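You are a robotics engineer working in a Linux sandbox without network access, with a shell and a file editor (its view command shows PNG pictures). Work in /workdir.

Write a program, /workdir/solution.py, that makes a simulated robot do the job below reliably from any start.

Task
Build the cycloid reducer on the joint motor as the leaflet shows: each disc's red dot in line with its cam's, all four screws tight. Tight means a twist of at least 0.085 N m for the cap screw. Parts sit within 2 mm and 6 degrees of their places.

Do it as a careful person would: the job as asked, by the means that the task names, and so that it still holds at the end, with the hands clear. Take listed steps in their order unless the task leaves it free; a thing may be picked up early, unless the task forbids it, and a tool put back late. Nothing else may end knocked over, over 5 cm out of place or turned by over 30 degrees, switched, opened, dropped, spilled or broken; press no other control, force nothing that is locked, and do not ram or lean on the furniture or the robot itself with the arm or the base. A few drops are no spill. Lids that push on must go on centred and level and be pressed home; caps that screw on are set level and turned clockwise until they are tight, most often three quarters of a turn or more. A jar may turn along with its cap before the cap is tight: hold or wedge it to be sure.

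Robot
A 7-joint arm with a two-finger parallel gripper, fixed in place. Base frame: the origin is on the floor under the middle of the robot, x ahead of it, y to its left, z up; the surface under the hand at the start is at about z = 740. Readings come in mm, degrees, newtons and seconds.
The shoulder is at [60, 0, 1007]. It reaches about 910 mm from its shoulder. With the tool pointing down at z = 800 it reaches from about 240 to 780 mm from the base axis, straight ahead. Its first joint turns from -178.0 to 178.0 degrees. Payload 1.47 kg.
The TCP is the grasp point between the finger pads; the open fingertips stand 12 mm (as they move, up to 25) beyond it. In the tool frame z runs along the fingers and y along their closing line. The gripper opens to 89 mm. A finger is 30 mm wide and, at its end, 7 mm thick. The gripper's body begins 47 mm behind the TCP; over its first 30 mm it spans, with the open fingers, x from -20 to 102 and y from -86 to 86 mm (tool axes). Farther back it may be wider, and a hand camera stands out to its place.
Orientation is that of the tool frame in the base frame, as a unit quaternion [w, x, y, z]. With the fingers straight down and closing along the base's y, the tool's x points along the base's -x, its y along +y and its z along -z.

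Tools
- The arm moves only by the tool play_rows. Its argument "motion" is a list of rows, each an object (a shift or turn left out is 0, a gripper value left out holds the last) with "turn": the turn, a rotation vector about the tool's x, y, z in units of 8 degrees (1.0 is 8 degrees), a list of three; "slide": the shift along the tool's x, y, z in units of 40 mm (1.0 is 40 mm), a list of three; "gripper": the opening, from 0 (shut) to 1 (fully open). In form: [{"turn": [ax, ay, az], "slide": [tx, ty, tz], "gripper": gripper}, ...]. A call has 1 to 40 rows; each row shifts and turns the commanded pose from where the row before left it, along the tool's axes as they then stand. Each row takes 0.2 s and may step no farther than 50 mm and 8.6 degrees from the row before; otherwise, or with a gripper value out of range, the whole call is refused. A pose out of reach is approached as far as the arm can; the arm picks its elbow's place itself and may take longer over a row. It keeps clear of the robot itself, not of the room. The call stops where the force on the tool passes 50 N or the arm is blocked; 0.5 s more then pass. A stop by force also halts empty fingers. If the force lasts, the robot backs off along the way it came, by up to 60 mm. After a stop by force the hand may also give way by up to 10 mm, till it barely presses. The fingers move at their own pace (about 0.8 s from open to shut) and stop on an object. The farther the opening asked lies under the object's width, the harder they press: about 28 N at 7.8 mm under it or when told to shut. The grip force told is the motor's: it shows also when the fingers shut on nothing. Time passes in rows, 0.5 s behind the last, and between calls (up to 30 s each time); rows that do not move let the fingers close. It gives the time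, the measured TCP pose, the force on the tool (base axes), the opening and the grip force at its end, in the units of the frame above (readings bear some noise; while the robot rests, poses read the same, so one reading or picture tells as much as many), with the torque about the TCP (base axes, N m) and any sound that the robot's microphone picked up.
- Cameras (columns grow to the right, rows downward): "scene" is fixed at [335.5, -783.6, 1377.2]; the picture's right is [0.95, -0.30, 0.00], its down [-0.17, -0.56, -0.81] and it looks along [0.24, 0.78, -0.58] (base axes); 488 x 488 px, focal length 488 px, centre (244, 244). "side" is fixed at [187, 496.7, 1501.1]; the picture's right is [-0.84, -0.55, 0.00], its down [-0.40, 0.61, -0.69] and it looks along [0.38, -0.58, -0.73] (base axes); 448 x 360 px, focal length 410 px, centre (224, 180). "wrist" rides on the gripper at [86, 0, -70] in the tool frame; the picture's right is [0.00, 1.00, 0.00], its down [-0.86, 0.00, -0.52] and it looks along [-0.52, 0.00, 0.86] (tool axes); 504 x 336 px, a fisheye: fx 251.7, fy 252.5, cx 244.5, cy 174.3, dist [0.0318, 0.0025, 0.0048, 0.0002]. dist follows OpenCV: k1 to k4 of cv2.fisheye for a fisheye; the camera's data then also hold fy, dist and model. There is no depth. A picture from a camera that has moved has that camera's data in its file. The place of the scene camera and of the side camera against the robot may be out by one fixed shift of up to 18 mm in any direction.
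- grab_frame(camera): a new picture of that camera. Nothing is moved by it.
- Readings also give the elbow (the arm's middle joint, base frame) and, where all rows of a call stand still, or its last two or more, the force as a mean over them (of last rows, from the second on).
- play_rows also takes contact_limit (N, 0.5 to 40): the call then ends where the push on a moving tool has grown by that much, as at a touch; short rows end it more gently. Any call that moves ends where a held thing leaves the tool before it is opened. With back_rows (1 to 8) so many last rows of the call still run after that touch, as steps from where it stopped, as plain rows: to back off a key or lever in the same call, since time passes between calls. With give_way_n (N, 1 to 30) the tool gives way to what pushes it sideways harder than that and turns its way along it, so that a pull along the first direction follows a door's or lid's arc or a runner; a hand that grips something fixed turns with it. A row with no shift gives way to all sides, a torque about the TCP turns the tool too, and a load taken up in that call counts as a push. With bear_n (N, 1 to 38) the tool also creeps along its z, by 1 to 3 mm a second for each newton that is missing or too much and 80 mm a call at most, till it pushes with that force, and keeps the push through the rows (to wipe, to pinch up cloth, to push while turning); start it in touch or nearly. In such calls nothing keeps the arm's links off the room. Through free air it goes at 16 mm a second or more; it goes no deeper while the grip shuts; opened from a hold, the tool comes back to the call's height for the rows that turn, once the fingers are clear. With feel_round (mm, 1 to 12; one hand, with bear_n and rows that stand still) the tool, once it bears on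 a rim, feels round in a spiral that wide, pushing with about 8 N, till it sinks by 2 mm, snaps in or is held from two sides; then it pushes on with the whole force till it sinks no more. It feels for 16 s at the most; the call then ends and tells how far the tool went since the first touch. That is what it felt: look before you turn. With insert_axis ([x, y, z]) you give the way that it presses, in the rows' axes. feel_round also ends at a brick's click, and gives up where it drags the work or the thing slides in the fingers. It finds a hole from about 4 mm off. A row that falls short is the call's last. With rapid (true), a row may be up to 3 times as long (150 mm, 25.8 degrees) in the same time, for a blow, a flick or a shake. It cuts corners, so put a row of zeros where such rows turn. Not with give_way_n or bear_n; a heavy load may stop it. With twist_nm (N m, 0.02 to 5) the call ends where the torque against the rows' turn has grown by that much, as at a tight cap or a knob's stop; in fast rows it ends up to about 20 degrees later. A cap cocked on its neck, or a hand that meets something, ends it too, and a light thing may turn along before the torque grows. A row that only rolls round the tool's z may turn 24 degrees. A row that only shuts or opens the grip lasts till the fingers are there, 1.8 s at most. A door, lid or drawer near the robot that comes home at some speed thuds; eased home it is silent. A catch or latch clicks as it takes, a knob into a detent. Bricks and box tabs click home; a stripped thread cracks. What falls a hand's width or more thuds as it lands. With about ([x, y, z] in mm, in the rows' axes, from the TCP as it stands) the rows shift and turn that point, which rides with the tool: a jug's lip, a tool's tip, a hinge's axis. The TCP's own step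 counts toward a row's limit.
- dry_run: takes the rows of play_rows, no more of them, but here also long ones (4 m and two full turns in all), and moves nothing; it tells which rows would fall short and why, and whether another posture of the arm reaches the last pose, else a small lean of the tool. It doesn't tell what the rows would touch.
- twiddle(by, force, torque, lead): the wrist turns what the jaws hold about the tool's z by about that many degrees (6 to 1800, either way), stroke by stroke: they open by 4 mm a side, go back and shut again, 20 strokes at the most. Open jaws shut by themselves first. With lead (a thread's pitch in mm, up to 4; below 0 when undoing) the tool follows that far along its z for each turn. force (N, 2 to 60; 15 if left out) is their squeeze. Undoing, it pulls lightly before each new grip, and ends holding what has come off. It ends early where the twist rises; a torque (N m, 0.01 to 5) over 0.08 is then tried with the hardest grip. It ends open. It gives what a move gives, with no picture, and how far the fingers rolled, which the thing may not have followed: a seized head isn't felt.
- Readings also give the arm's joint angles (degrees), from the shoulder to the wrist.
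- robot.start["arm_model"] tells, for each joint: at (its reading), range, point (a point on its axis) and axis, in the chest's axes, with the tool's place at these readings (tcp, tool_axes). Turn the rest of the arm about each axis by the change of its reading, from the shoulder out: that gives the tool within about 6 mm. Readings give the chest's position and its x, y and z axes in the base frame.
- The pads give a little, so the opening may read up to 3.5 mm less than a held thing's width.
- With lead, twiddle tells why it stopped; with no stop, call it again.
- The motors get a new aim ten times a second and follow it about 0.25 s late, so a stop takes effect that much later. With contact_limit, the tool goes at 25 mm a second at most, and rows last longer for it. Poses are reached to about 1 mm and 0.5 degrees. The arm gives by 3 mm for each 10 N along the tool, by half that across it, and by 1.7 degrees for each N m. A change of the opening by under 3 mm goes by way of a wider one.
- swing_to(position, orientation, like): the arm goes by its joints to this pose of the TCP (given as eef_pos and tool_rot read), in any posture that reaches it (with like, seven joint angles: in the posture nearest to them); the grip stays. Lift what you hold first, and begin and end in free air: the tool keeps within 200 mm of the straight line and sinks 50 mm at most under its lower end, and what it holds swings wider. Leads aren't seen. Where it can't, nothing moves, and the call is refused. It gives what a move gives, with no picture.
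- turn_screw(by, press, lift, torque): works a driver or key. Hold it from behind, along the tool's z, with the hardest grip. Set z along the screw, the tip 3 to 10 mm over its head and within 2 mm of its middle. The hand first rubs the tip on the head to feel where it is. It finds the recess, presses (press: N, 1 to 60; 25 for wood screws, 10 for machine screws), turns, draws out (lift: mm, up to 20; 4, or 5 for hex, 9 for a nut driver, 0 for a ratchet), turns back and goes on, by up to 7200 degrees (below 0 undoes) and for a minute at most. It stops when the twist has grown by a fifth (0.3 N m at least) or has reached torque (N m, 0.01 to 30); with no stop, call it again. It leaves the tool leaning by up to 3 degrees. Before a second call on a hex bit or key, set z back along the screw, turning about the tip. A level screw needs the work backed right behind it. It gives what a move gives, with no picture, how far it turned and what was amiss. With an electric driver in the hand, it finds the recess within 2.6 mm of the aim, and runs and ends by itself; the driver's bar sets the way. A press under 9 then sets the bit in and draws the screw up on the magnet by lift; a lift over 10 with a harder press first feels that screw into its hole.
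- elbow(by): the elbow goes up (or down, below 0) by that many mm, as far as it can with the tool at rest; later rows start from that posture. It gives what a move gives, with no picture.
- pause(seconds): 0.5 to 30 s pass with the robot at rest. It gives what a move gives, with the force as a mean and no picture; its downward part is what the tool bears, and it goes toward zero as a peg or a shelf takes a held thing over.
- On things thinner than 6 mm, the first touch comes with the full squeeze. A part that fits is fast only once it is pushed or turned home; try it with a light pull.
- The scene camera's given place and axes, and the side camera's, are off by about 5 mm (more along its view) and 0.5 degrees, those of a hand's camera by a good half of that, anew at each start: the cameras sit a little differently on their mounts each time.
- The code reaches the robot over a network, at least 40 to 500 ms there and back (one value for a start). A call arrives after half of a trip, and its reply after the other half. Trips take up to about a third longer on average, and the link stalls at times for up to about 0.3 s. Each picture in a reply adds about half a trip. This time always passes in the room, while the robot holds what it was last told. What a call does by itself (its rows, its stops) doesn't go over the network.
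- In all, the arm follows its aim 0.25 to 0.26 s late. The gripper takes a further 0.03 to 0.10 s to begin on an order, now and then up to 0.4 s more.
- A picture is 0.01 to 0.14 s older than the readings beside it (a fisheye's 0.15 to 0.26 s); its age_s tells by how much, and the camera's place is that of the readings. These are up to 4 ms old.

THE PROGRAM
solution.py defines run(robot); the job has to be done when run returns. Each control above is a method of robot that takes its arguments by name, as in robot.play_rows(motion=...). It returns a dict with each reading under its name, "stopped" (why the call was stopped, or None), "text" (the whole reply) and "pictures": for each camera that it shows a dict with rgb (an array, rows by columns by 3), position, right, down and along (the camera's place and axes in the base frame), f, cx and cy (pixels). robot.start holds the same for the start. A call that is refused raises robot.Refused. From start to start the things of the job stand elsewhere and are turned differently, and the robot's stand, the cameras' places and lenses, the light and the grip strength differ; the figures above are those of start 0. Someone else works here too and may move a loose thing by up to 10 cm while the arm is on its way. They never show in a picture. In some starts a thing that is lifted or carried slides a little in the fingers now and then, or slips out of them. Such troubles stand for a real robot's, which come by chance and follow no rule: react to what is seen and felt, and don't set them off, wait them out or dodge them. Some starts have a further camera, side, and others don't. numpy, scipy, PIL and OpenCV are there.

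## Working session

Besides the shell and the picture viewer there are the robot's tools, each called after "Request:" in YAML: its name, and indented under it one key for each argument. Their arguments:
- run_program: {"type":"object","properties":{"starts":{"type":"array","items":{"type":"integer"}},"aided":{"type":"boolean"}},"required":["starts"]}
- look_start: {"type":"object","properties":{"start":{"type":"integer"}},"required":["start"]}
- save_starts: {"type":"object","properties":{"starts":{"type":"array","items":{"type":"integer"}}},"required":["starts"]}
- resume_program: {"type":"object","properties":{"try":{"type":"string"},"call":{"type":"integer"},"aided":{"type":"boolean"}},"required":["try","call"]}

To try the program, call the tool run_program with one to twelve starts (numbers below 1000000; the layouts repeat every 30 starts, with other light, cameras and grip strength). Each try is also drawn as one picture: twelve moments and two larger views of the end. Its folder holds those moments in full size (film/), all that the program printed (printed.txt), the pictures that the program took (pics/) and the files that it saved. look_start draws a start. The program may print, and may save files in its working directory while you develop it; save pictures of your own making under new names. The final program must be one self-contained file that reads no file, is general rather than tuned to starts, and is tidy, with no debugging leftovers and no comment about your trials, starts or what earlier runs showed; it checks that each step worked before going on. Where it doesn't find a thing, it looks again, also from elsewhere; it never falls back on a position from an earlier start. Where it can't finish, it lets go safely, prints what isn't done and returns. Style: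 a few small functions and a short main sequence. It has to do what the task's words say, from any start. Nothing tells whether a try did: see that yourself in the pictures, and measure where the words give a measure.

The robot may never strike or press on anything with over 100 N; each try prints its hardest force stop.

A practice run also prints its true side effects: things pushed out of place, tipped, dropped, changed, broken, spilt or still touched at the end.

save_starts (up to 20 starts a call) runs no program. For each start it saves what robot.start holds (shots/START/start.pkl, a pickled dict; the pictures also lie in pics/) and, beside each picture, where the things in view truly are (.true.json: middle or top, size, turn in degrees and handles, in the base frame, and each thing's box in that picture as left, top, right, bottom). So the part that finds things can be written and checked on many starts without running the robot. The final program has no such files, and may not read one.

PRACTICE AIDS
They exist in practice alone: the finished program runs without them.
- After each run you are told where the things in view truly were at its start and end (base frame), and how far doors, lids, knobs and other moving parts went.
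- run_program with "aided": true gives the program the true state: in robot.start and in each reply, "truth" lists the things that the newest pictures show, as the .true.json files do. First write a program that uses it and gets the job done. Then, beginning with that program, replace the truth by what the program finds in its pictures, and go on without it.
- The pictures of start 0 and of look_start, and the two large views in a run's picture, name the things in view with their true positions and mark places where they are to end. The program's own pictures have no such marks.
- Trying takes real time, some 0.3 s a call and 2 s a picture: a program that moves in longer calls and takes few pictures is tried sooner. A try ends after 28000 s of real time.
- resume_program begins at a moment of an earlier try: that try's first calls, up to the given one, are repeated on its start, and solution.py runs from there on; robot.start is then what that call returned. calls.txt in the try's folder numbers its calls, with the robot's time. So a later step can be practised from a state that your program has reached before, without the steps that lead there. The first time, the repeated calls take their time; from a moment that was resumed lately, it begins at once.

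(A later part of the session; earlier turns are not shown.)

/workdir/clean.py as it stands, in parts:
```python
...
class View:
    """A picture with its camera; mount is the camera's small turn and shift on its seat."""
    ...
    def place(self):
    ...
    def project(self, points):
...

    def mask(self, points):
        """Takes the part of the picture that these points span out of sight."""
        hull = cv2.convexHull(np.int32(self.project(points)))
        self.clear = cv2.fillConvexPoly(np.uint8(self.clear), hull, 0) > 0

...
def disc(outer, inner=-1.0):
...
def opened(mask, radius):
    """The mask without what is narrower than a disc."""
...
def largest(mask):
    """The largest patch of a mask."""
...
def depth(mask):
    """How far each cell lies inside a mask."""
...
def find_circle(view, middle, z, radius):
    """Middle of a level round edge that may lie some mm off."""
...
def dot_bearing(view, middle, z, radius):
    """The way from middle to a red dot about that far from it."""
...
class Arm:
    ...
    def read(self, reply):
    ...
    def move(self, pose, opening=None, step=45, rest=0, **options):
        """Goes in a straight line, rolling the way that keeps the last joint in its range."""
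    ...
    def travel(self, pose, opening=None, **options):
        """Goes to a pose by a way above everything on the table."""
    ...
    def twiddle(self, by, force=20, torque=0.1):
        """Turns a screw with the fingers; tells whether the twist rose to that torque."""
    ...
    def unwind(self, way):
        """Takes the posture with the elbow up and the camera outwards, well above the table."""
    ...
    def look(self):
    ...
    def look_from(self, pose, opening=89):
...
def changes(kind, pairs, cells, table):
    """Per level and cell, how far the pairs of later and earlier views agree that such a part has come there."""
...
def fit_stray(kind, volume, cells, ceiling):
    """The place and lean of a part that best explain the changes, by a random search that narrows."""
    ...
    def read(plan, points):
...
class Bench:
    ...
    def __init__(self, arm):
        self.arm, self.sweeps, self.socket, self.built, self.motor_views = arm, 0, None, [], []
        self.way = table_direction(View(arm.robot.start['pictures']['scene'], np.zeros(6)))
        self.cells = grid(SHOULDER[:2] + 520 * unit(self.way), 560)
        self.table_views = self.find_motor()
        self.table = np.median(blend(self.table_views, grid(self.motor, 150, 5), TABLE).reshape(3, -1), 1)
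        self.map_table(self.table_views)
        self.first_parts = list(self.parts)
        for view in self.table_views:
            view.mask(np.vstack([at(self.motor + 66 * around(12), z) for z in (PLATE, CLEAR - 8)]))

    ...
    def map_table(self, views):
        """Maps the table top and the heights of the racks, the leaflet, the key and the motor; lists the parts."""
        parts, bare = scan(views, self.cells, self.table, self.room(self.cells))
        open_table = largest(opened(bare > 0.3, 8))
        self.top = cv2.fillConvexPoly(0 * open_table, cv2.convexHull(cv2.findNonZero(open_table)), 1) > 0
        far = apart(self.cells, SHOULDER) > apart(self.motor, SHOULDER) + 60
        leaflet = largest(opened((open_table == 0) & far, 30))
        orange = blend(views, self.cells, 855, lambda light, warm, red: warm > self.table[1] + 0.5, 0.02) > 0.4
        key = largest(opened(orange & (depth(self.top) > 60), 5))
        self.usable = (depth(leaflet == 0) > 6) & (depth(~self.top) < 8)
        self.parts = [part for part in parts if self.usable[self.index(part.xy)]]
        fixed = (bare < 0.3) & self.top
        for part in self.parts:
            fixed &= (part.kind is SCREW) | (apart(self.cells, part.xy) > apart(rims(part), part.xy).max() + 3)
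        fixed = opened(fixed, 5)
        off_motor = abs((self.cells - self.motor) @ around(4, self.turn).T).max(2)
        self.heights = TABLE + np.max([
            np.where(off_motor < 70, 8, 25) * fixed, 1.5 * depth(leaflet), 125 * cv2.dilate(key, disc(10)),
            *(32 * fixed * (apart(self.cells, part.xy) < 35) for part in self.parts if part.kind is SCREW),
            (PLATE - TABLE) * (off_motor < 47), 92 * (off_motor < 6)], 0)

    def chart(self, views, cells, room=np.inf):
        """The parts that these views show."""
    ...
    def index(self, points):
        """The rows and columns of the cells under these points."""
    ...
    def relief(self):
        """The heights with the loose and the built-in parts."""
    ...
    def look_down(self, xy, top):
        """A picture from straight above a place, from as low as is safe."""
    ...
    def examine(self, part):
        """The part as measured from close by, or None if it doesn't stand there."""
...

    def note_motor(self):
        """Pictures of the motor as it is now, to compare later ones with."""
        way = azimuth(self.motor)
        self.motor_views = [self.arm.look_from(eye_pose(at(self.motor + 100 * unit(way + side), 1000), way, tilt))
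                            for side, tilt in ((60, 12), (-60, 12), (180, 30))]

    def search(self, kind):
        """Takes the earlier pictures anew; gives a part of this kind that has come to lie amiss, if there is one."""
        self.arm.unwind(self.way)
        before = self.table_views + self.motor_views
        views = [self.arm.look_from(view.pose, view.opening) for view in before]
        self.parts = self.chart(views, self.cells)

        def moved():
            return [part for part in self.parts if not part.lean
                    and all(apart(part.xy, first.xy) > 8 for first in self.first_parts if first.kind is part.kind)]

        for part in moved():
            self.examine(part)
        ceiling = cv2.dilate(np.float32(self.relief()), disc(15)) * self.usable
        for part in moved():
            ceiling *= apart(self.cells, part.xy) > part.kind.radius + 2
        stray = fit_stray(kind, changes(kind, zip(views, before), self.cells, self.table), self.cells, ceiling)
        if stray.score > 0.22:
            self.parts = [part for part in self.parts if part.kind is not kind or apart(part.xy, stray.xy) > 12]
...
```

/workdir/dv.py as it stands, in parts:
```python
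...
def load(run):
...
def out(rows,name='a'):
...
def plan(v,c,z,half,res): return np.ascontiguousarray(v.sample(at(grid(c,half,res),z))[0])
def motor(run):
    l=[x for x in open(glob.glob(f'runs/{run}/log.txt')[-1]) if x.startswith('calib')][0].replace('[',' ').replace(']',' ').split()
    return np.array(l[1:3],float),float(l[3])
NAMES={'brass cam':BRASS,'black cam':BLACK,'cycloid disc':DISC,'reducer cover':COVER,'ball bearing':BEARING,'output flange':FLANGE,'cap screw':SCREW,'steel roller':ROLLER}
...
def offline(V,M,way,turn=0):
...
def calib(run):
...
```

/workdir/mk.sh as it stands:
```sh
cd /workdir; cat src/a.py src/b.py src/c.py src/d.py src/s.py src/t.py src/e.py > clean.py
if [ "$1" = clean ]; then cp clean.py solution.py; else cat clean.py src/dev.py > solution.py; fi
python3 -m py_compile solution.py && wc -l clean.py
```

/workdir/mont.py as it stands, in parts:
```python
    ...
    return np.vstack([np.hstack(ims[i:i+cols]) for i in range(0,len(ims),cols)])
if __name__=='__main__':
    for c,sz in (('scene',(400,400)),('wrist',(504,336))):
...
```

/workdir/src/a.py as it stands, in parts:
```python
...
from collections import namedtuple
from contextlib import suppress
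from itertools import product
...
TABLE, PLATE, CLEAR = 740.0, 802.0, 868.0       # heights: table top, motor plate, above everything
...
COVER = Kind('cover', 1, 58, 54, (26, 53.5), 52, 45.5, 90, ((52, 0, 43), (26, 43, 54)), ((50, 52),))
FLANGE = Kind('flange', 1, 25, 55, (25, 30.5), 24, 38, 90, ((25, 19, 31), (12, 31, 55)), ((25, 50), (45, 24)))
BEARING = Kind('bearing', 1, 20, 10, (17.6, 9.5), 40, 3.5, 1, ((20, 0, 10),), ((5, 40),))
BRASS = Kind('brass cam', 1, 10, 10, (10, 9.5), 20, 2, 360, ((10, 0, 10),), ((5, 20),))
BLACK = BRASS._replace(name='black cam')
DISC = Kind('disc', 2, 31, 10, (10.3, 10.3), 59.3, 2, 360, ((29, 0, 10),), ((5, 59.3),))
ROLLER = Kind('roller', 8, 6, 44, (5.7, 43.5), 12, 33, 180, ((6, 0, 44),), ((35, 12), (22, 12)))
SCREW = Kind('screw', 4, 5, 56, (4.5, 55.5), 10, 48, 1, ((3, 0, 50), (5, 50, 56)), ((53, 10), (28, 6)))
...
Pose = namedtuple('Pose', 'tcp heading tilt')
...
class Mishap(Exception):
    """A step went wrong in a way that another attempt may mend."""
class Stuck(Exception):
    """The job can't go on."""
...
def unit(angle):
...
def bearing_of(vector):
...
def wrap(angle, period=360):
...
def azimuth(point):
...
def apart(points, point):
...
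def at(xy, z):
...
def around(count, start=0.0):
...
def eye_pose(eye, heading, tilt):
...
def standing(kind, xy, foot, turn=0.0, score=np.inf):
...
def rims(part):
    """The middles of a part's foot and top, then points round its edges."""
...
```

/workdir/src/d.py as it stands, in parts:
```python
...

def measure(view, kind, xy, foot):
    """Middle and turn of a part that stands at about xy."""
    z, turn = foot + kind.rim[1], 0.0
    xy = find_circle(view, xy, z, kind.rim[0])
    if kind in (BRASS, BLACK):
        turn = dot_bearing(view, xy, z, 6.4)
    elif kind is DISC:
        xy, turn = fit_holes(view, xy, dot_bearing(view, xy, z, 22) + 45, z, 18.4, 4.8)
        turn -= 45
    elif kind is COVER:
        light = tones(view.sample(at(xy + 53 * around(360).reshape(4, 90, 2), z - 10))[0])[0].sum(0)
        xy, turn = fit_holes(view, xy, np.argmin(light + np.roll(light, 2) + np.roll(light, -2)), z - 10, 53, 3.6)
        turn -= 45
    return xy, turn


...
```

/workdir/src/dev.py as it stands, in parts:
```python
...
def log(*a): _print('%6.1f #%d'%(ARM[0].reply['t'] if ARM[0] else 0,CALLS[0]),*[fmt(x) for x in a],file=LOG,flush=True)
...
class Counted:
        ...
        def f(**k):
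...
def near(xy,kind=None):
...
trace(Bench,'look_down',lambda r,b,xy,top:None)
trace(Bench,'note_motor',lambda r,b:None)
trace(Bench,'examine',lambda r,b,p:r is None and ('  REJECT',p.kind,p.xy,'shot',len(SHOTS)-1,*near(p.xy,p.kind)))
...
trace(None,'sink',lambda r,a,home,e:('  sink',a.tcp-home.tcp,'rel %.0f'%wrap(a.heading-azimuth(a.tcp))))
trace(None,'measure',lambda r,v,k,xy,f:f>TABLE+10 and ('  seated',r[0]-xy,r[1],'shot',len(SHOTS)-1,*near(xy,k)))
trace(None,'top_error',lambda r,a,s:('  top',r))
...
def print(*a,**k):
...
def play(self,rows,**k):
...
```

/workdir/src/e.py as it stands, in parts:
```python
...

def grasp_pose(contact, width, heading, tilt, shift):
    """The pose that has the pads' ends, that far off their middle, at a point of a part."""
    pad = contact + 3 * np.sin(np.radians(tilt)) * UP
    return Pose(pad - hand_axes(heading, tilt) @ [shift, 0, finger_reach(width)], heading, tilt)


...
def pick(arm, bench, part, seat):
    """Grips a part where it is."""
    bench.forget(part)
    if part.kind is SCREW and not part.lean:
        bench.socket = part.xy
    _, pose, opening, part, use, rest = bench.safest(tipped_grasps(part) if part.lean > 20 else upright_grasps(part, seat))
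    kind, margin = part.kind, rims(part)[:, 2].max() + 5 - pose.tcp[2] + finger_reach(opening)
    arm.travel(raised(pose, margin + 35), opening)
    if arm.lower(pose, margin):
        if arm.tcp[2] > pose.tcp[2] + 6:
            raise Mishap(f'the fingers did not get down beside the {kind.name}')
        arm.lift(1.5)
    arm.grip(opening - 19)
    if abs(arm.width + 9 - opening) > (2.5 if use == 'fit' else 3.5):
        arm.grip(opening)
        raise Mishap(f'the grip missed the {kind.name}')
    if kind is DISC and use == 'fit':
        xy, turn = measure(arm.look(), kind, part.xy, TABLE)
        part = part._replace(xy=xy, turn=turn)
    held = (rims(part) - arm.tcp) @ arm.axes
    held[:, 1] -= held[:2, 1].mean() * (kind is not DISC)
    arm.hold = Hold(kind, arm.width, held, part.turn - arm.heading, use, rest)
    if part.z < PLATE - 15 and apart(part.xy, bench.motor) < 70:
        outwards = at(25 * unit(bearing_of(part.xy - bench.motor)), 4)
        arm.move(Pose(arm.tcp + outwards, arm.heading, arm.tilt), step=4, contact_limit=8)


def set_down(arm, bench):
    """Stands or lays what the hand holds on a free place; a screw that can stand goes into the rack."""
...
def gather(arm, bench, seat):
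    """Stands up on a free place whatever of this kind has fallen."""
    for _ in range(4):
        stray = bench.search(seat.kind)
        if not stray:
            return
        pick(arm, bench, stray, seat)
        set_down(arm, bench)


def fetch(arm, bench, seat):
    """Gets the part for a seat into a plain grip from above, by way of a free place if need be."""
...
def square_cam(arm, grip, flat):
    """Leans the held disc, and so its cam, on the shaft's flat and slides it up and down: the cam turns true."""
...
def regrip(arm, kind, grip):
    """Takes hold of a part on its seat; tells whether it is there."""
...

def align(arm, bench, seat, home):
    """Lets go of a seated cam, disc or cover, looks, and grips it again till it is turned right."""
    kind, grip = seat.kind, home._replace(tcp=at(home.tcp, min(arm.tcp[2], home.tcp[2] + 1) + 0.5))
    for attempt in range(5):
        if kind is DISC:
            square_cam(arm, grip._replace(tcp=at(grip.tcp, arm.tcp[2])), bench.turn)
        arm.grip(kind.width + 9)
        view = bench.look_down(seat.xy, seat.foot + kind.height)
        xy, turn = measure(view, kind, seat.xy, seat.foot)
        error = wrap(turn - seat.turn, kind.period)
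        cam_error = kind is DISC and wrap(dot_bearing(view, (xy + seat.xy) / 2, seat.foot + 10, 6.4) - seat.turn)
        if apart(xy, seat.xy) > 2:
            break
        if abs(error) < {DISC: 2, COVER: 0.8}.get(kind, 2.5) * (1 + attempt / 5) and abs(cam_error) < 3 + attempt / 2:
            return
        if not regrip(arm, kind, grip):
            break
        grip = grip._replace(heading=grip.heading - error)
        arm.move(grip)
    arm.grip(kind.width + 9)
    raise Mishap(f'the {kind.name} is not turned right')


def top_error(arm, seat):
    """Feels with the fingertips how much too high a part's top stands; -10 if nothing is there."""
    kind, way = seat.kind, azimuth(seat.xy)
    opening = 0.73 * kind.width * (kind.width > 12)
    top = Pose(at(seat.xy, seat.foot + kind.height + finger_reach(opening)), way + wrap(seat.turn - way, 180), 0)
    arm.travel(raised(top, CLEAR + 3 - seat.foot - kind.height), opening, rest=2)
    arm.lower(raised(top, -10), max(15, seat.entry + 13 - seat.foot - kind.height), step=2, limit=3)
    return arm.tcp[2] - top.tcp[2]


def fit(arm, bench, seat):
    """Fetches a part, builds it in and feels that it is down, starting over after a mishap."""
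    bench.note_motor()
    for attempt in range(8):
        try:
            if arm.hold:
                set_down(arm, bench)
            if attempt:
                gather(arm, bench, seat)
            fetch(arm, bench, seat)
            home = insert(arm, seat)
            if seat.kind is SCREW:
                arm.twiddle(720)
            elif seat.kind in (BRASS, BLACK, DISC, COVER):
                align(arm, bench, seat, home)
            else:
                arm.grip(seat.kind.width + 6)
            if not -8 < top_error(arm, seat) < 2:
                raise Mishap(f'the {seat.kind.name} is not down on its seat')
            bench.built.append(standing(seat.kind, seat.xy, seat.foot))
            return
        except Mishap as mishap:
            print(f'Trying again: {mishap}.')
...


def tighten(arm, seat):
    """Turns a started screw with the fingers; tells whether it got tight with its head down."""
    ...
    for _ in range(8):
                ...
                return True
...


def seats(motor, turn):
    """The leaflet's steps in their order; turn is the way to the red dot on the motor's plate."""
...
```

View /workdir/v/a.png

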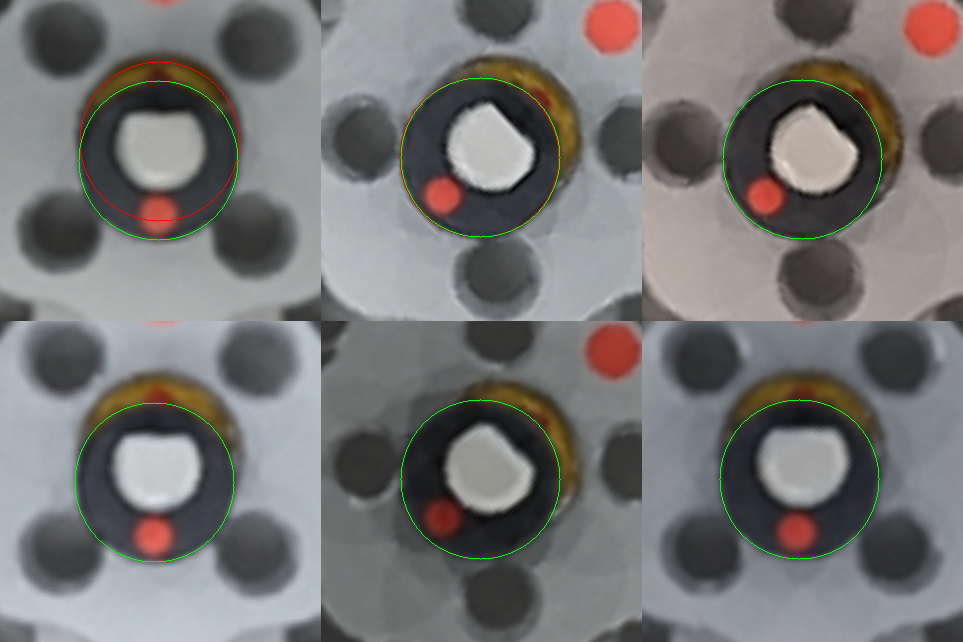

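```bash
cd /workdir && python3 - <<'E'
def sub(f,a,b):
    s=open(f).read(); assert s.count(a)==1,(f,a,s.count(a)); open(f,'w').write(s.replace(a,b))
sub('src/d.py','''def measure(view, kind, xy, foot):
    """Middle and turn of a part that stands at about xy."""
    z, turn = foot + kind.rim[1], 0.0
    xy = find_circle(view, xy, z, kind.rim[0])''','''def measure(view, kind, xy, foot, locate=find_circle):
    """Middle and turn of a part that stands at about xy."""
    z, turn = foot + kind.rim[1], 0.0
    xy = locate(view, xy, z, kind.rim[0])''')
sub('src/e.py',"measure(view, kind, seat.xy, seat.foot)","measure(view, kind, seat.xy, seat.foot, fit_circle)")
sub('src/dev.py',"lambda r,v,k,xy,f:","lambda r,v,k,xy,f,*_:")
E
cat > t28.py <<'E'
# collects the searches of a run: views, earlier views, truth
from dv import *
K={k.name.replace(' ','_'):k for k in (COVER,FLANGE,BEARING,BRASS,BLACK,DISC,ROLLER,SCREW)}
def searches(run):
    S,m=load(run); M,T,way=calib(run)
    V=lambda c:View(c,m,c['width'])
    first=[V(c) for c in S[:19]]
    b=offline(first,M,way,T); b.first_parts=list(b.parts)
    for v in first: v.mask(np.vstack([at(M+66*around(12),z) for z in (PLATE,CLEAR-8)]))
    st=seats(M,T); n=0
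    for l in open(f'runs/{run}/log.txt'):
        w=l.split()
        if w[2:3]==['FIT']: n+=1
        if w[2:3]==['search']:
            e=int(w[-1])
            while S[e-1]['tag']!='search': e-=1
            mv=[c for c in S[:e] if c['tag']=='note_motor'][-3:]
            TR={}
            for c in S[e-22:e]:
                for t in c['truth'] or []: TR[t['name'],tuple(np.round(np.array(t['centre'])/4))]=t
            b.built=[standing(s.kind,s.xy,s.foot) for s in st[:n]]
            yield b,K[w[3]],[V(c) for c in S[e-22:e]],first+[V(c) for c in mv],list(TR.values()),e
if __name__=='__main__':
    rows=[]
    for run,k in (('023_start96',2),('023_start96',5),('023_start122',7)):
        for i,(b,kind,new,old,TR,e) in enumerate(searches(run)):
            if i==k-1:
                xy={2:np.array([321,400]),5:np.array([569,150]),7:np.array([407,6])}[k]; z=820 if k==2 else 835
                order=np.argsort([apart(v.place()[0],xy) for v in new])[:4]
                rows.append([plan(v,xy,z,50,0.7) for j in order for v in (old[j],new[j])])
                break
    out(rows)
E
time python3 t28.py
```

```text
real	1m20.213s
user	1m22.226s
sys	0m5.192s
```

View /workdir/v/a.png

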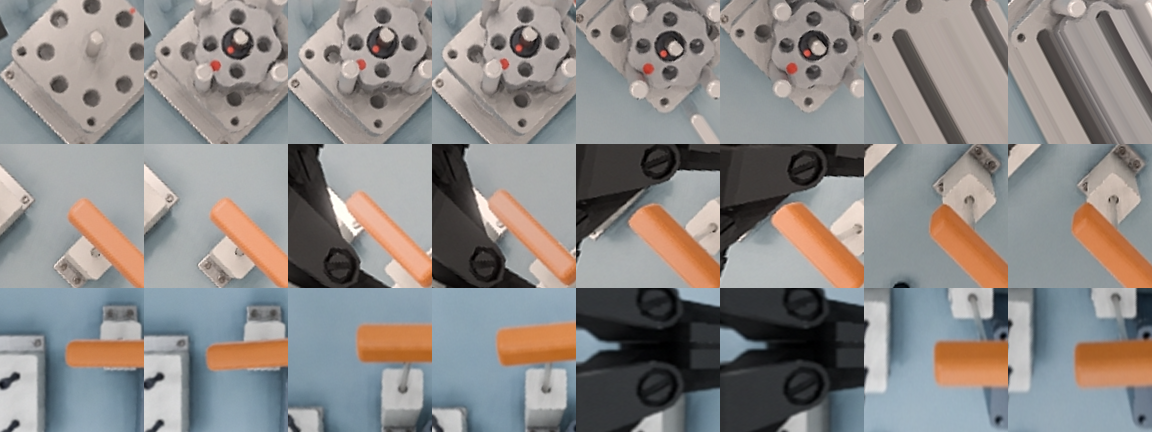

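```bash
cd /workdir && for f in runs/0{17,18,19,20,23}_*/log.txt; do grep -H -B3 'SLIP [a-z_]* \[' $f 2>/dev/null | grep -v truth | grep -e SLIP -e held | cut -c6-130 | sed 's/log.txt//'; done | head -60
```

```text
019_start91/- 823.8 #533   held (roller [1.6 0.0 58.2] -90.3 0) w 12.0 [58.0 50.0 39.0 82.0 -34.0 60.0 14.0]
019_start91/- 823.8 #534     play_rows {} [109.8 633.2 927.6] F [-0.6 -0.5 -0.7] w 0.0  stopped in row 3: the held thi
019_start91/- 825.8 #535     play_rows {} [109.8 633.1 927.5] F [0.3 -0.4 0.3] w 0.0  stopped in row 1: the held thing
019_start91/: 826.7 #535 SLIP roller [109.8 633.1 927.5] fit
019_start91/- 989.3 #637   held (roller [-0.4 -0.0 58.1] -79.7 0) w 11.8 [67.0 39.0 14.0 92.0 -11.0 51.0 5.0]
019_start91/- 990.8 #639     play_rows {} [277.1 450.4 926.8] F [0.9 -0.3 0.0] w 0.0  stopped in row 8: the held thing
019_start91/: 994.5 #640 SLIP roller [274.2 451.9 926.6] fit
019_start92/- 403.2 #208   held (disc [-0.1 0.5 22.8] -39.1 0) w 59.2 [45.0 42.0 9.0 93.0 -8.0 46.0 11.0]
019_start92/- 403.2 #209     play_rows {} [426.4 484.0 892.6] F [-0.5 -0.1 0.3] w 0.0  stopped in row 3: the held thin
019_start92/: 408.4 #210 SLIP disc [426.4 483.9 892.5] fit
019_start92/- 900.7 #464   held (roller [-0.7 -0.0 57.5] -0.1 0) w 12.1 [42.0 26.0 -9.0 113.0 6.0 42.0 30.0]
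019_start92/- 902.3 #466     play_rows {} [390.2 354.6 927.6] F [0.3 1.4 0.0] w 0.0  stopped in row 6: the held thing 
019_start92/: 906.6 #467 SLIP roller [391.1 353.6 927.7] fit
019_start97/- 247.8 #168   held (disc [0.1 -1.0 23.8] 91.1 0) w 59.1 [51.0 18.0 -10.0 133.0 6.0 29.0 6.0]
019_start97/- 251.9 #171     play_rows {} [553.1 -67.7 895.0] F [-0.1 0.0 0.0] w 0.0  stopped in row 1: the held thing
019_start97/: 252.7 #171 SLIP disc [553.1 -67.7 895.0] fit
019_start98/- 217.1 #130     play_rows {} [546.9 311.6 897.5] F [-1.2 2.1 -0.1] w 0.2  stopped in row 7: the held thin
019_start98/: 221.0 #131 SLIP disc [549.5 308.8 897.6] set_down
019_start99/- 364.0 #250   held (roller [-0.2 0.0 58.6] -69.9 0) w 12.2 [48.0 4.0 20.0 144.0 -3.0 32.0 0.0]
019_start99/- 365.5 #252     play_rows {} [209.2 365.6 925.6] F [-0.1 0.0 0.2] w 0.0  stopped in row 1: the held thing
019_start99/: 366.4 #252 SLIP roller [209.2 365.6 925.6] fit
020_start105/- 363.4 #202   held (disc [0.4 1.5 23.8] -141.8 0) w 59.4 [8.0 63.0 6.0 54.0 -5.0 64.0 8.0]
020_start105/- 365.7 #204     play_rows {} [637.0 -27.6 897.2] F [-0.2 -0.8 -0.1] w 47.4  stopped in row 16: the held 
020_start105/: 371.5 #205 SLIP disc [637.0 -25.5 897.1] fit
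020_start105/- 477.0 #264   held (disc [-19.6 -0.0 19.6] -0.4 48) w 60.1 [-25.0 57.0 34.0 101.0 7.0 -16.0 -44.0]
020_start105/- 480.0 #266     play_rows {} [776.1 43.7 894.6] F [0.4 0.5 0.1] w 48.6  stopped in row 1: the held thing
020_start105/: 481.1 #266 SLIP disc [776.1 43.7 894.6] set_down
020_start105/-1285.5 #721   held (lying_roller [4.0 -0.0 26.9] -0.1 0) w 11.9 [-0.0 60.0 -0.0 59.0 0.0 61.0 -38.0]
020_start105/-1291.9 #725     play_rows {'contact_limit': 4} [660.9 76.9 812.5] F [-1.8 -0.2 -0.5] w 0.8  stopped in r
020_start105/:1295.9 #726 SLIP lying_roller [661.2 76.9 812.8] set_down
020_start105/-1427.8 #798   held (lying_roller [-6.6 0.0 37.5] -0.1 48) w 11.8 [40.0 43.0 -32.0 134.0 -5.0 -38.0 30.0]
020_start105/-1429.9 #800     play_rows {} [633.9 84.8 905.1] F [-0.8 -0.7 -0.3] w 1.8  stopped in row 1: the held thi
020_start105/:1431.1 #800 SLIP lying_roller [633.9 84.8 905.1] set_down
020_start105/-2034.7 #1078   held (screw [-0.3 -0.0 77.0] 40.4 0) w 9.5 [-17.0 38.0 -25.0 92.0 19.0 54.0 -8.0]
020_start105/-2036.2 #1080     play_rows {} [543.7 -367.0 944.4] F [0.5 -0.4 -0.3] w 0.0  stopped in row 1: the held t
020_start105/:2037.3 #1080 SLIP screw [543.7 -367.0 944.4] fit
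020_start121/- 548.1 #354     play_rows {} [338.1 379.7 896.3] F [0.3 0.7 0.3] w 10.3  stopped in row 1: the held thin
020_start121/: 551.3 #355 SLIP black_cam [338.0 378.9 896.7] set_down
020_start147/- 725.4 #474   held (bearing [0.2 -0.0 28.3] -30.1 0) w 40.0 [8.0 54.0 26.0 75.0 -25.0 57.0 8.0]
020_start147/- 726.8 #476     play_rows {} [360.9 372.6 894.5] F [-2.4 2.4 0.2] w 30.1  stopped in row 8: the held thi
020_start147/: 730.8 #477 SLIP bearing [366.1 368.7 894.3] fit
020_start91/- 360.9 #225   held (roller [0.7 -0.0 58.3] -39.9 0) w 11.9 [37.0 36.0 9.0 96.0 -7.0 48.0 10.0]
020_start91/- 362.2 #227     play_rows {} [484.6 419.5 926.4] F [0.2 0.5 0.3] w 1.7  stopped in row 1: the held thing 
020_start91/: 363.1 #227 SLIP roller [484.6 419.5 926.4] fit
020_start91/- 663.0 #435   held (roller [-0.5 0.0 58.8] -40.5 0) w 12.0 [14.0 0.0 29.0 149.0 0.0 31.0 2.0]
020_start91/- 664.3 #437     play_rows {} [332.5 250.6 927.2] F [0.9 -0.5 -0.8] w 1.3  stopped in row 1: the held thin
020_start91/: 665.2 #437 SLIP roller [332.5 250.6 927.2] fit
020_start96/- 643.8 #464   held (flange [-0.9 0.0 63.8] -40.2 0) w 23.8 [56.0 -2.0 -16.0 150.0 -2.0 32.0 1.0]
020_start96/- 645.2 #466     play_rows {} [340.8 234.4 931.3] F [0.5 -0.3 -0.2] w 14.1  stopped in row 1: the held thi
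020_start96/: 645.9 #466 SLIP flange [340.8 234.4 931.3] fit
020_start98/- 230.7 #134     play_rows {} [528.9 324.2 900.4] F [-0.2 0.0 -0.7] w 49.7  stopped in row 7: the held thi
020_start98/: 234.9 #135 SLIP disc [529.1 324.3 900.4] set_down
020_start98/- 711.9 #431   held (roller [0.3 -0.0 57.4] -9.8 0) w 11.7 [-1.0 2.0 12.0 147.0 -1.0 30.0 2.0]
020_start98/- 713.4 #433     play_rows {} [578.5 -45.6 925.8] F [-0.3 0.1 0.7] w 0.9  stopped in row 5: the held thing
020_start98/: 717.2 #434 SLIP roller [578.3 -45.4 925.8] fit
023_start122/- 719.8 #455   held (roller 12.0 [-1.4 0.0 59.5] -30.1 fit 0) w 12.0 [-8.0 35.0 47.0 111.0 -34.0 48.0 27.
023_start122/- 721.1 #457     play_rows {} [500.1 299.4 926.1] F [0.1 0.5 0.3] w 2.5  stopped in row 1: the held thing
023_start122/: 722.0 #457 SLIP roller [500.1 299.4 926.1] fit
023_start96/- 616.4 #439   held (roller 12.2 [0.1 -0.1 58.8] -60.2 fit 0) w 12.2 [50.0 29.0 7.0 107.0 -5.0 44.0 -1.0]
023_start96/- 616.4 #440     play_rows {} [371.8 461.3 926.9] F [-0.2 0.4 0.5] w 1.9  stopped in row 3: the held thing
```

```bash
cd /workdir && cp -r src src_023 && python3 - <<'E'
def sub(f,a,b):
    s=open(f).read(); assert s.count(a)==1,(f,a,s.count(a)); open(f,'w').write(s.replace(a,b))
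sub('src/b.py','''    def mask(self, points):
        """Takes the part of the picture that these points span out of sight."""
        hull = cv2.convexHull(np.int32(self.project(points)))
''','''    def mask(self, xy, radius, *ends):
        """Takes an upright cylinder out of sight."""
        hull = cv2.convexHull(np.int32(self.project(np.vstack([at(xy + radius * around(12), z) for z in ends]))))
''')
sub('src/t.py',"view.mask(np.vstack([at(self.motor + 66 * around(12), z) for z in (PLATE, CLEAR - 8)]))","view.mask(self.motor, 66, PLATE, CLEAR - 8)")
sub('src/t.py',"""        key = largest(opened(orange & (depth(self.top) > 60), 5))
""","""        self.key = cv2.dilate(largest(opened(orange & (depth(self.top) > 60), 5)), disc(10))
""")
sub('src/t.py',"125 * cv2.dilate(key, disc(10)),","125 * self.key,")
s=open('src/t.py').read(); i=s.index("    def note_motor")
s=s[:i]+'''    def note_motor(self):
        """Pictures of the motor as it is now, to compare later ones with."""
        way = azimuth(self.motor)
        self.motor_views = [self.arm.look_from(eye_pose(at(self.motor + out * unit(way + side), 1000), way, tilt))
                            for side, out, tilt in ((130, 100, 34), (50, 100, 5), (-50, 100, 5), (-130, 100, 34), (0, 0, 18))]

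    def search(self, kind):
        """Takes the earlier pictures anew; gives a part of this kind that has come to lie amiss, if there is one."""
        self.arm.unwind(self.way)
        before = self.table_views + self.motor_views
        views = [self.arm.look_from(view.pose, view.opening) for view in before]
        self.parts = self.chart(views, self.cells)
        for part in list(self.parts):
            moved = all(apart(part.xy, first.xy) > 6 for first in self.first_parts if first.kind is part.kind)
            if (moved or part.kind is kind) and not part.lean and (part := self.examine(part)):
                for view in views:
                    view.mask(part.xy, part.kind.radius + 3, TABLE, rims(part)[:, 2].max() + 3)
        ceiling = cv2.dilate(np.float32(np.where(self.key, TABLE, self.relief())), disc(15)) * self.usable
        stray = fit_stray(kind, changes(kind, zip(views, before), self.cells, self.table), self.cells, ceiling)
        missing = sum(part.kind is kind for part in self.parts + self.built) < kind.count
        if stray.score > (0.15 if missing else 0.38):
            self.parts = [part for part in self.parts if not part.lean or apart(part.xy, stray.xy) > 12]
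            return stray
'''
open('src/t.py','w').write(s)
sub('src/e.py','''    """Stands up on a free place whatever of this kind has fallen."""
    for _ in range(4):
        stray = bench.search(seat.kind)
        if not stray:
            return
        pick(arm, bench, stray, seat)
        set_down(arm, bench)
''','''    """Stands up on a free place a part of this kind that has fallen, if there is one."""
    for _ in range(5):
        with retrying():
            if arm.hold:
                set_down(arm, bench)
            stray = bench.search(seat.kind)
            if not stray:
                return
            pick(arm, bench, stray, seat)
            if arm.hold.use != 'lay':
                return set_down(arm, bench)
''')
sub('src/e.py','''def grasp_pose(contact''','''@contextmanager
def retrying():
    try:
        yield
    except Mishap as mishap:
        print(f'Trying again: {mishap}.')


def grasp_pose(contact''')
sub('src/a.py',"from contextlib import suppress","from contextlib import contextmanager, suppress")
sub('src/e.py',"measure(arm.look(), kind, part.xy, TABLE)","measure(arm.look(), kind, part.xy, part.z - kind.height / 2)")
s=open('src/e.py').read(); i=s.index("def align("); j=s.index("def top_error"); k=s.index("def fit("); l=s.index("def tighten")
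s=s[:i]+'''def align(arm, bench, seat, home):
    """Lets go of a seated cam, disc or cover, looks, and grips it again till it is turned right; gives its turn."""
    kind, grip = seat.kind, home._replace(tcp=at(home.tcp, min(arm.tcp[2], home.tcp[2] + 1) + 0.5))
    for attempt in range(5):
        if kind is DISC:
            square_cam(arm, grip._replace(tcp=at(grip.tcp, arm.tcp[2])), bench.turn)
        arm.grip(kind.width + 9)
        view = bench.look_down(seat.xy, seat.foot + kind.height)
        xy, turn = measure(view, kind, seat.xy, seat.foot, fit_circle)
        error = wrap(turn - seat.turn, kind.period)
        cam_error = kind is DISC and wrap(dot_bearing(view, (xy + seat.xy) / 2, seat.foot + 10, 6.4) - seat.turn)
        if apart(xy, seat.xy) > 2:
            break
        if abs(error) < {DISC: 2, COVER: 0.8}.get(kind, 2.5) * (1 + attempt / 5) and abs(cam_error) < 3 + attempt / 2:
            return True, turn
        if not regrip(arm, kind, grip):
            break
        grip = grip._replace(heading=grip.heading - error)
        arm.move(grip)
    arm.grip(kind.width + 9)
    return False, turn


'''+s[j:k]+'''def install(arm, bench, seat):
    """Builds the held part in and feels that it is down; takes it out again if it doesn't sit right."""
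    kind, home, true, turn = seat.kind, insert(arm, seat), True, seat.turn
    if kind is SCREW:
        arm.twiddle(720)
    elif kind in (BRASS, BLACK, DISC, COVER):
        true, turn = align(arm, bench, seat, home)
    else:
        arm.grip(kind.width + 6)
    error = top_error(arm, seat)
    if error < -8:
        raise Mishap(f'the {kind.name} is not on its seat')
    if error > 2 or not true:
        pick(arm, bench, standing(kind, seat.xy, seat.foot + error, turn), seat)
        raise Mishap(f'the {kind.name} did not sit right')
    bench.built.append(standing(kind, seat.xy, seat.foot))


def fit(arm, bench, seat):
    """Fetches a part and builds it in, starting over after a mishap."""
    bench.note_motor()
    for attempt in range(6):
        with retrying():
            if attempt:
                gather(arm, bench, seat)
            if arm.hold:
                set_down(arm, bench)
            fetch(arm, bench, seat)
            return install(arm, bench, seat)
    raise Stuck(f'the {seat.kind.name} could not be fitted')


'''+s[l:]
s=s.replace("till it is turned right; gives its turn.\"\"\"","till it is turned right.\n\n    Tells whether it is, and its turn.\n    \"\"\"")
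s=s.replace("    if part.kind is SCREW and not part.lean:\n","    if part.kind is SCREW and not part.lean and part.z < PLATE:\n")
open('src/e.py','w').write(s)
E
cat > src/inj.py <<'E'

_insert=insert; PLAN={}; RNG=[None]
def insert(arm,seat):
    n=len(BENCH[0].built)
    if PLAN.pop(n,None):
        rng=RNG[0]; h=arm.hold; way=bearing_of(arm.tcp[:2]-seat.xy); off=rng.choice([0,6,15,25,35,50]); moving=rng.random()<0.4 and off>10
        z=CLEAR-(h.rims@arm.axes.T)[:,2].min(); z=max(z,894); w=azimuth(seat.xy); hd=w+wrap(seat.turn-h.turn-w,h.kind.period)
        P=lambda d:Pose(at(seat.xy+d*unit(way),z),hd,0)
        arm.travel(P(off+80*moving),rest=1); arm.hold=None
        if moving: arm.move(P(0),min(89,h.width+15),step=40)
        else: arm.grip(min(89,h.width+15))
        arm.play([{}]*4); arm.robot.grab_frame(camera='scene')
        log('INJECT',h.kind,off,moving,*near(seat.xy,h.kind))
        raise Mishap('injected')
    return _insert(arm,seat)
BENCH=[None]; _fit=fit
def fit(arm,bench,seat):
    if BENCH[0] is None:
        BENCH[0]=bench; RNG[0]=rng=np.random.default_rng(int(arm.robot.start['pictures']['scene']['rgb'].sum()))
        groups=[[0,2],[1,3],[5,6,7],[9,10,11],[12],[13],[14],[15,16]]
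        for g in rng.choice(len(groups),4,replace=False): PLAN[int(rng.choice(groups[g]))]=True
        log('PLAN',sorted(PLAN))
    if not PLAN: raise Stuck('test over')
    return _fit(arm,bench,seat)
E
cat > mk.sh <<'E'
cd /workdir; cat src/a.py src/b.py src/c.py src/d.py src/s.py src/t.py src/e.py > clean.py
if [ "$1" = clean ]; then cp clean.py solution.py; elif [ "$1" = inj ]; then cat clean.py src/dev.py src/inj.py > solution.py; else cat clean.py src/dev.py > solution.py; fi
python3 -m py_compile solution.py && wc -l clean.py
python3 - <<'P'
import builtins,symtable
def walk(t,g):
    for s in t.get_symbols():
        if s.is_global() and s.is_referenced() and s.get_name() not in g and not hasattr(builtins,s.get_name()): print('undefined',s.get_name(),'in',t.get_name())
    for c in t.get_children(): walk(c,g)
t=symtable.symtable(open('solution.py').read(),'s','exec'); walk(t,{s.get_name() for s in t.get_symbols() if s.is_assigned() or s.is_imported() or s.is_namespace()})
P
E
sh mk.sh inj
sed -i 's/for v in first: v.mask(np.vstack(\[at(M+66\*around(12),z) for z in (PLATE,CLEAR-8)\]))/for v in first: v.mask(M,66,PLATE,CLEAR-8)/' t28.py
cat > t29.py <<'E'
from t28 import *
for run in sys.argv[1:]:
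  for i,(b,kind,new,old,TR,e) in enumerate(searches(run)):
    if i>4: break
    t0=time.time()
    for t in TR:
        k=NAMES.get(t['name'])
        if k and t['tilt'] in (0,180) and t['centre'][2]<780:
            xy=np.array(t['centre'][:2])
            if k is kind or all(apart(xy,f.xy)>6 for f in b.first_parts if f.kind is k):
                for v in new: v.mask(xy,k.radius+3,TABLE,TABLE+k.height+3)
    ceiling = cv2.dilate(np.float32(np.where(b.key, TABLE, b.relief())), disc(15)) * b.usable
    s=fit_stray(kind, changes(kind, zip(new, old), b.cells, b.table), b.cells, ceiling)
    T=[t for t in TR if NAMES.get(t['name']) is kind]; t=min(T,key=lambda t:apart(np.array(t['centre']),s.xy))
    print(run,i,kind.name,s.xy.round(),round(s.z),round(s.lean),'%.2f'%s.score,'true',np.array(t['centre']),t['tilt'],'%.0fs'%(time.time()-t0),flush=True)
E
(timeout 500 python3 t29.py 023_start96 023_start98 > o1.txt 2>&1 &  timeout 500 python3 t29.py 023_start122 023_start97 > o2.txt 2>&1; wait); cat o1.txt o2.txt
```

```text
1083 clean.py
023_start96 0 roller [340. 481.] 748 89 0.56 true [340. 482. 746.] 90 19s
023_start96 1 roller [321. 401.] 817 20 0.26 true [312. 405. 814.] 0 18s
023_start96 2 roller [319. 397.] 826 24 0.28 true [312. 405. 814.] 0 19s
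023_start96 3 roller [472.  95.] 789 5 0.22 true [455. 325. 762.] 0 15s
023_start96 4 roller [322. 401.] 815 21 0.27 true [312. 405. 814.] 0 20s
023_start98 0 black cam [690. -74.] 750 74 0.19 true [690. -58. 745.] 0 18s
023_start98 1 roller [ 451. -102.] 748 89 0.40 true [ 452. -100.  746.] 90 19s
023_start98 2 roller [ 487. -204.] 748 89 0.51 true [ 488. -203.  746.] 90 19s
023_start98 3 roller [606. -64.] 824 26 0.26 true [607. -35. 814.] 0 18s
023_start98 4 roller [606. -63.] 825 26 0.17 true [607. -35. 814.] 0 17s
023_start122 0 roller [518. 291.] 748 89 0.54 true [517. 291. 746.] 90 19s
023_start122 1 roller [634.   1.] 748 89 0.56 true [634.   1. 746.] 90 18s
023_start122 2 roller [404. 350.] 832 33 0.18 true [407. 365. 814.] 0 18s
023_start122 3 roller [407. 351.] 830 27 0.22 true [407. 365. 814.] 0 16s
023_start122 4 roller [417. 330.] 769 25 0.18 true [442. 330. 814.] 0 20s
023_start97 0 black cam [404. -72.] 792 83 0.09 true [ 496. -231.  745.] 0 20s
023_start97 1 black cam [348. -69.] 765 68 0.08 true [ 496. -231.  745.] 0 20s
023_start97 2 roller [364.  53.] 747 89 0.41 true [363.  53. 746.] 90 18s
023_start97 3 roller [558. -62.] 821 22 0.19 true [557. -35. 814.] 0 18s
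023_start97 4 roller [573. -47.] 858 30 0.18 true [557. -35. 814.] 0 18s
```

```bash
cd /workdir && sh mk.sh inj && sed -n '/^def gather/,/^def fetch/p;/^def install/,/^def tighten/p' src/e.py && tail -26 src/t.py
```

```text
1083 clean.py
def gather(arm, bench, seat):
    """Stands up on a free place a part of this kind that has fallen, if there is one."""
    for _ in range(5):
        with retrying():
            if arm.hold:
                set_down(arm, bench)
            stray = bench.search(seat.kind)
            if not stray:
                return
            pick(arm, bench, stray, seat)
            if arm.hold.use != 'lay':
                return set_down(arm, bench)


def fetch(arm, bench, seat):
def install(arm, bench, seat):
    """Builds the held part in and feels that it is down; takes it out again if it doesn't sit right."""
    kind, home, true, turn = seat.kind, insert(arm, seat), True, seat.turn
    if kind is SCREW:
        arm.twiddle(720)
    elif kind in (BRASS, BLACK, DISC, COVER):
        true, turn = align(arm, bench, seat, home)
    else:
        arm.grip(kind.width + 6)
    error = top_error(arm, seat)
    if error < -8:
        raise Mishap(f'the {kind.name} is not on its seat')
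    if error > 2 or not true:
        pick(arm, bench, standing(kind, seat.xy, seat.foot + error, turn), seat)
        raise Mishap(f'the {kind.name} did not sit right')
    bench.built.append(standing(kind, seat.xy, seat.foot))


def fit(arm, bench, seat):
    """Fetches a part and builds it in, starting over after a mishap."""
    bench.note_motor()
    for attempt in range(6):
        with retrying():
            if attempt:
                gather(arm, bench, seat)
            if arm.hold:
                set_down(arm, bench)
            fetch(arm, bench, seat)
            return install(arm, bench, seat)
    raise Stuck(f'the {seat.kind.name} could not be fitted')


def tighten(arm, seat):
                    return part
        raise Mishap(f'no {kind.name} was found')

    def note_motor(self):
        """Pictures of the motor as it is now, to compare later ones with."""
        way = azimuth(self.motor)
        self.motor_views = [self.arm.look_from(eye_pose(at(self.motor + out * unit(way + side), 1000), way, tilt))
                            for side, out, tilt in ((130, 100, 34), (50, 100, 5), (-50, 100, 5), (-130, 100, 34), (0, 0, 18))]

    def search(self, kind):
        """Takes the earlier pictures anew; gives a part of this kind that has come to lie amiss, if there is one."""
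        self.arm.unwind(self.way)
        before = self.table_views + self.motor_views
        views = [self.arm.look_from(view.pose, view.opening) for view in before]
        self.parts = self.chart(views, self.cells)
        for part in list(self.parts):
            moved = all(apart(part.xy, first.xy) > 6 for first in self.first_parts if first.kind is part.kind)
            if (moved or part.kind is kind) and not part.lean and (part := self.examine(part)):
                for view in views:
                    view.mask(part.xy, part.kind.radius + 3, TABLE, rims(part)[:, 2].max() + 3)
        ceiling = cv2.dilate(np.float32(np.where(self.key, TABLE, self.relief())), disc(15)) * self.usable
        stray = fit_stray(kind, changes(kind, zip(views, before), self.cells, self.table), self.cells, ceiling)
        missing = sum(part.kind is kind for part in self.parts + self.built) < kind.count
        if stray.score > (0.15 if missing else 0.38):
            self.parts = [part for part in self.parts if not part.lean or apart(part.xy, stray.xy) > 12]
            return stray
```

```bash
cd /workdir && rm src/inj.py && sed -i 's| elif \[ "$1" = inj \]; then cat clean.py src/dev.py src/inj.py > solution.py;||' mk.sh && sh mk.sh && grep -c INJECT solution.py; head -3 mk.sh
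```

```text
1083 clean.py
0
cd /workdir; cat src/a.py src/b.py src/c.py src/d.py src/s.py src/t.py src/e.py > clean.py
if [ "$1" = clean ]; then cp clean.py solution.py; else cat clean.py src/dev.py > solution.py; fi
python3 -m py_compile solution.py && wc -l clean.py
```

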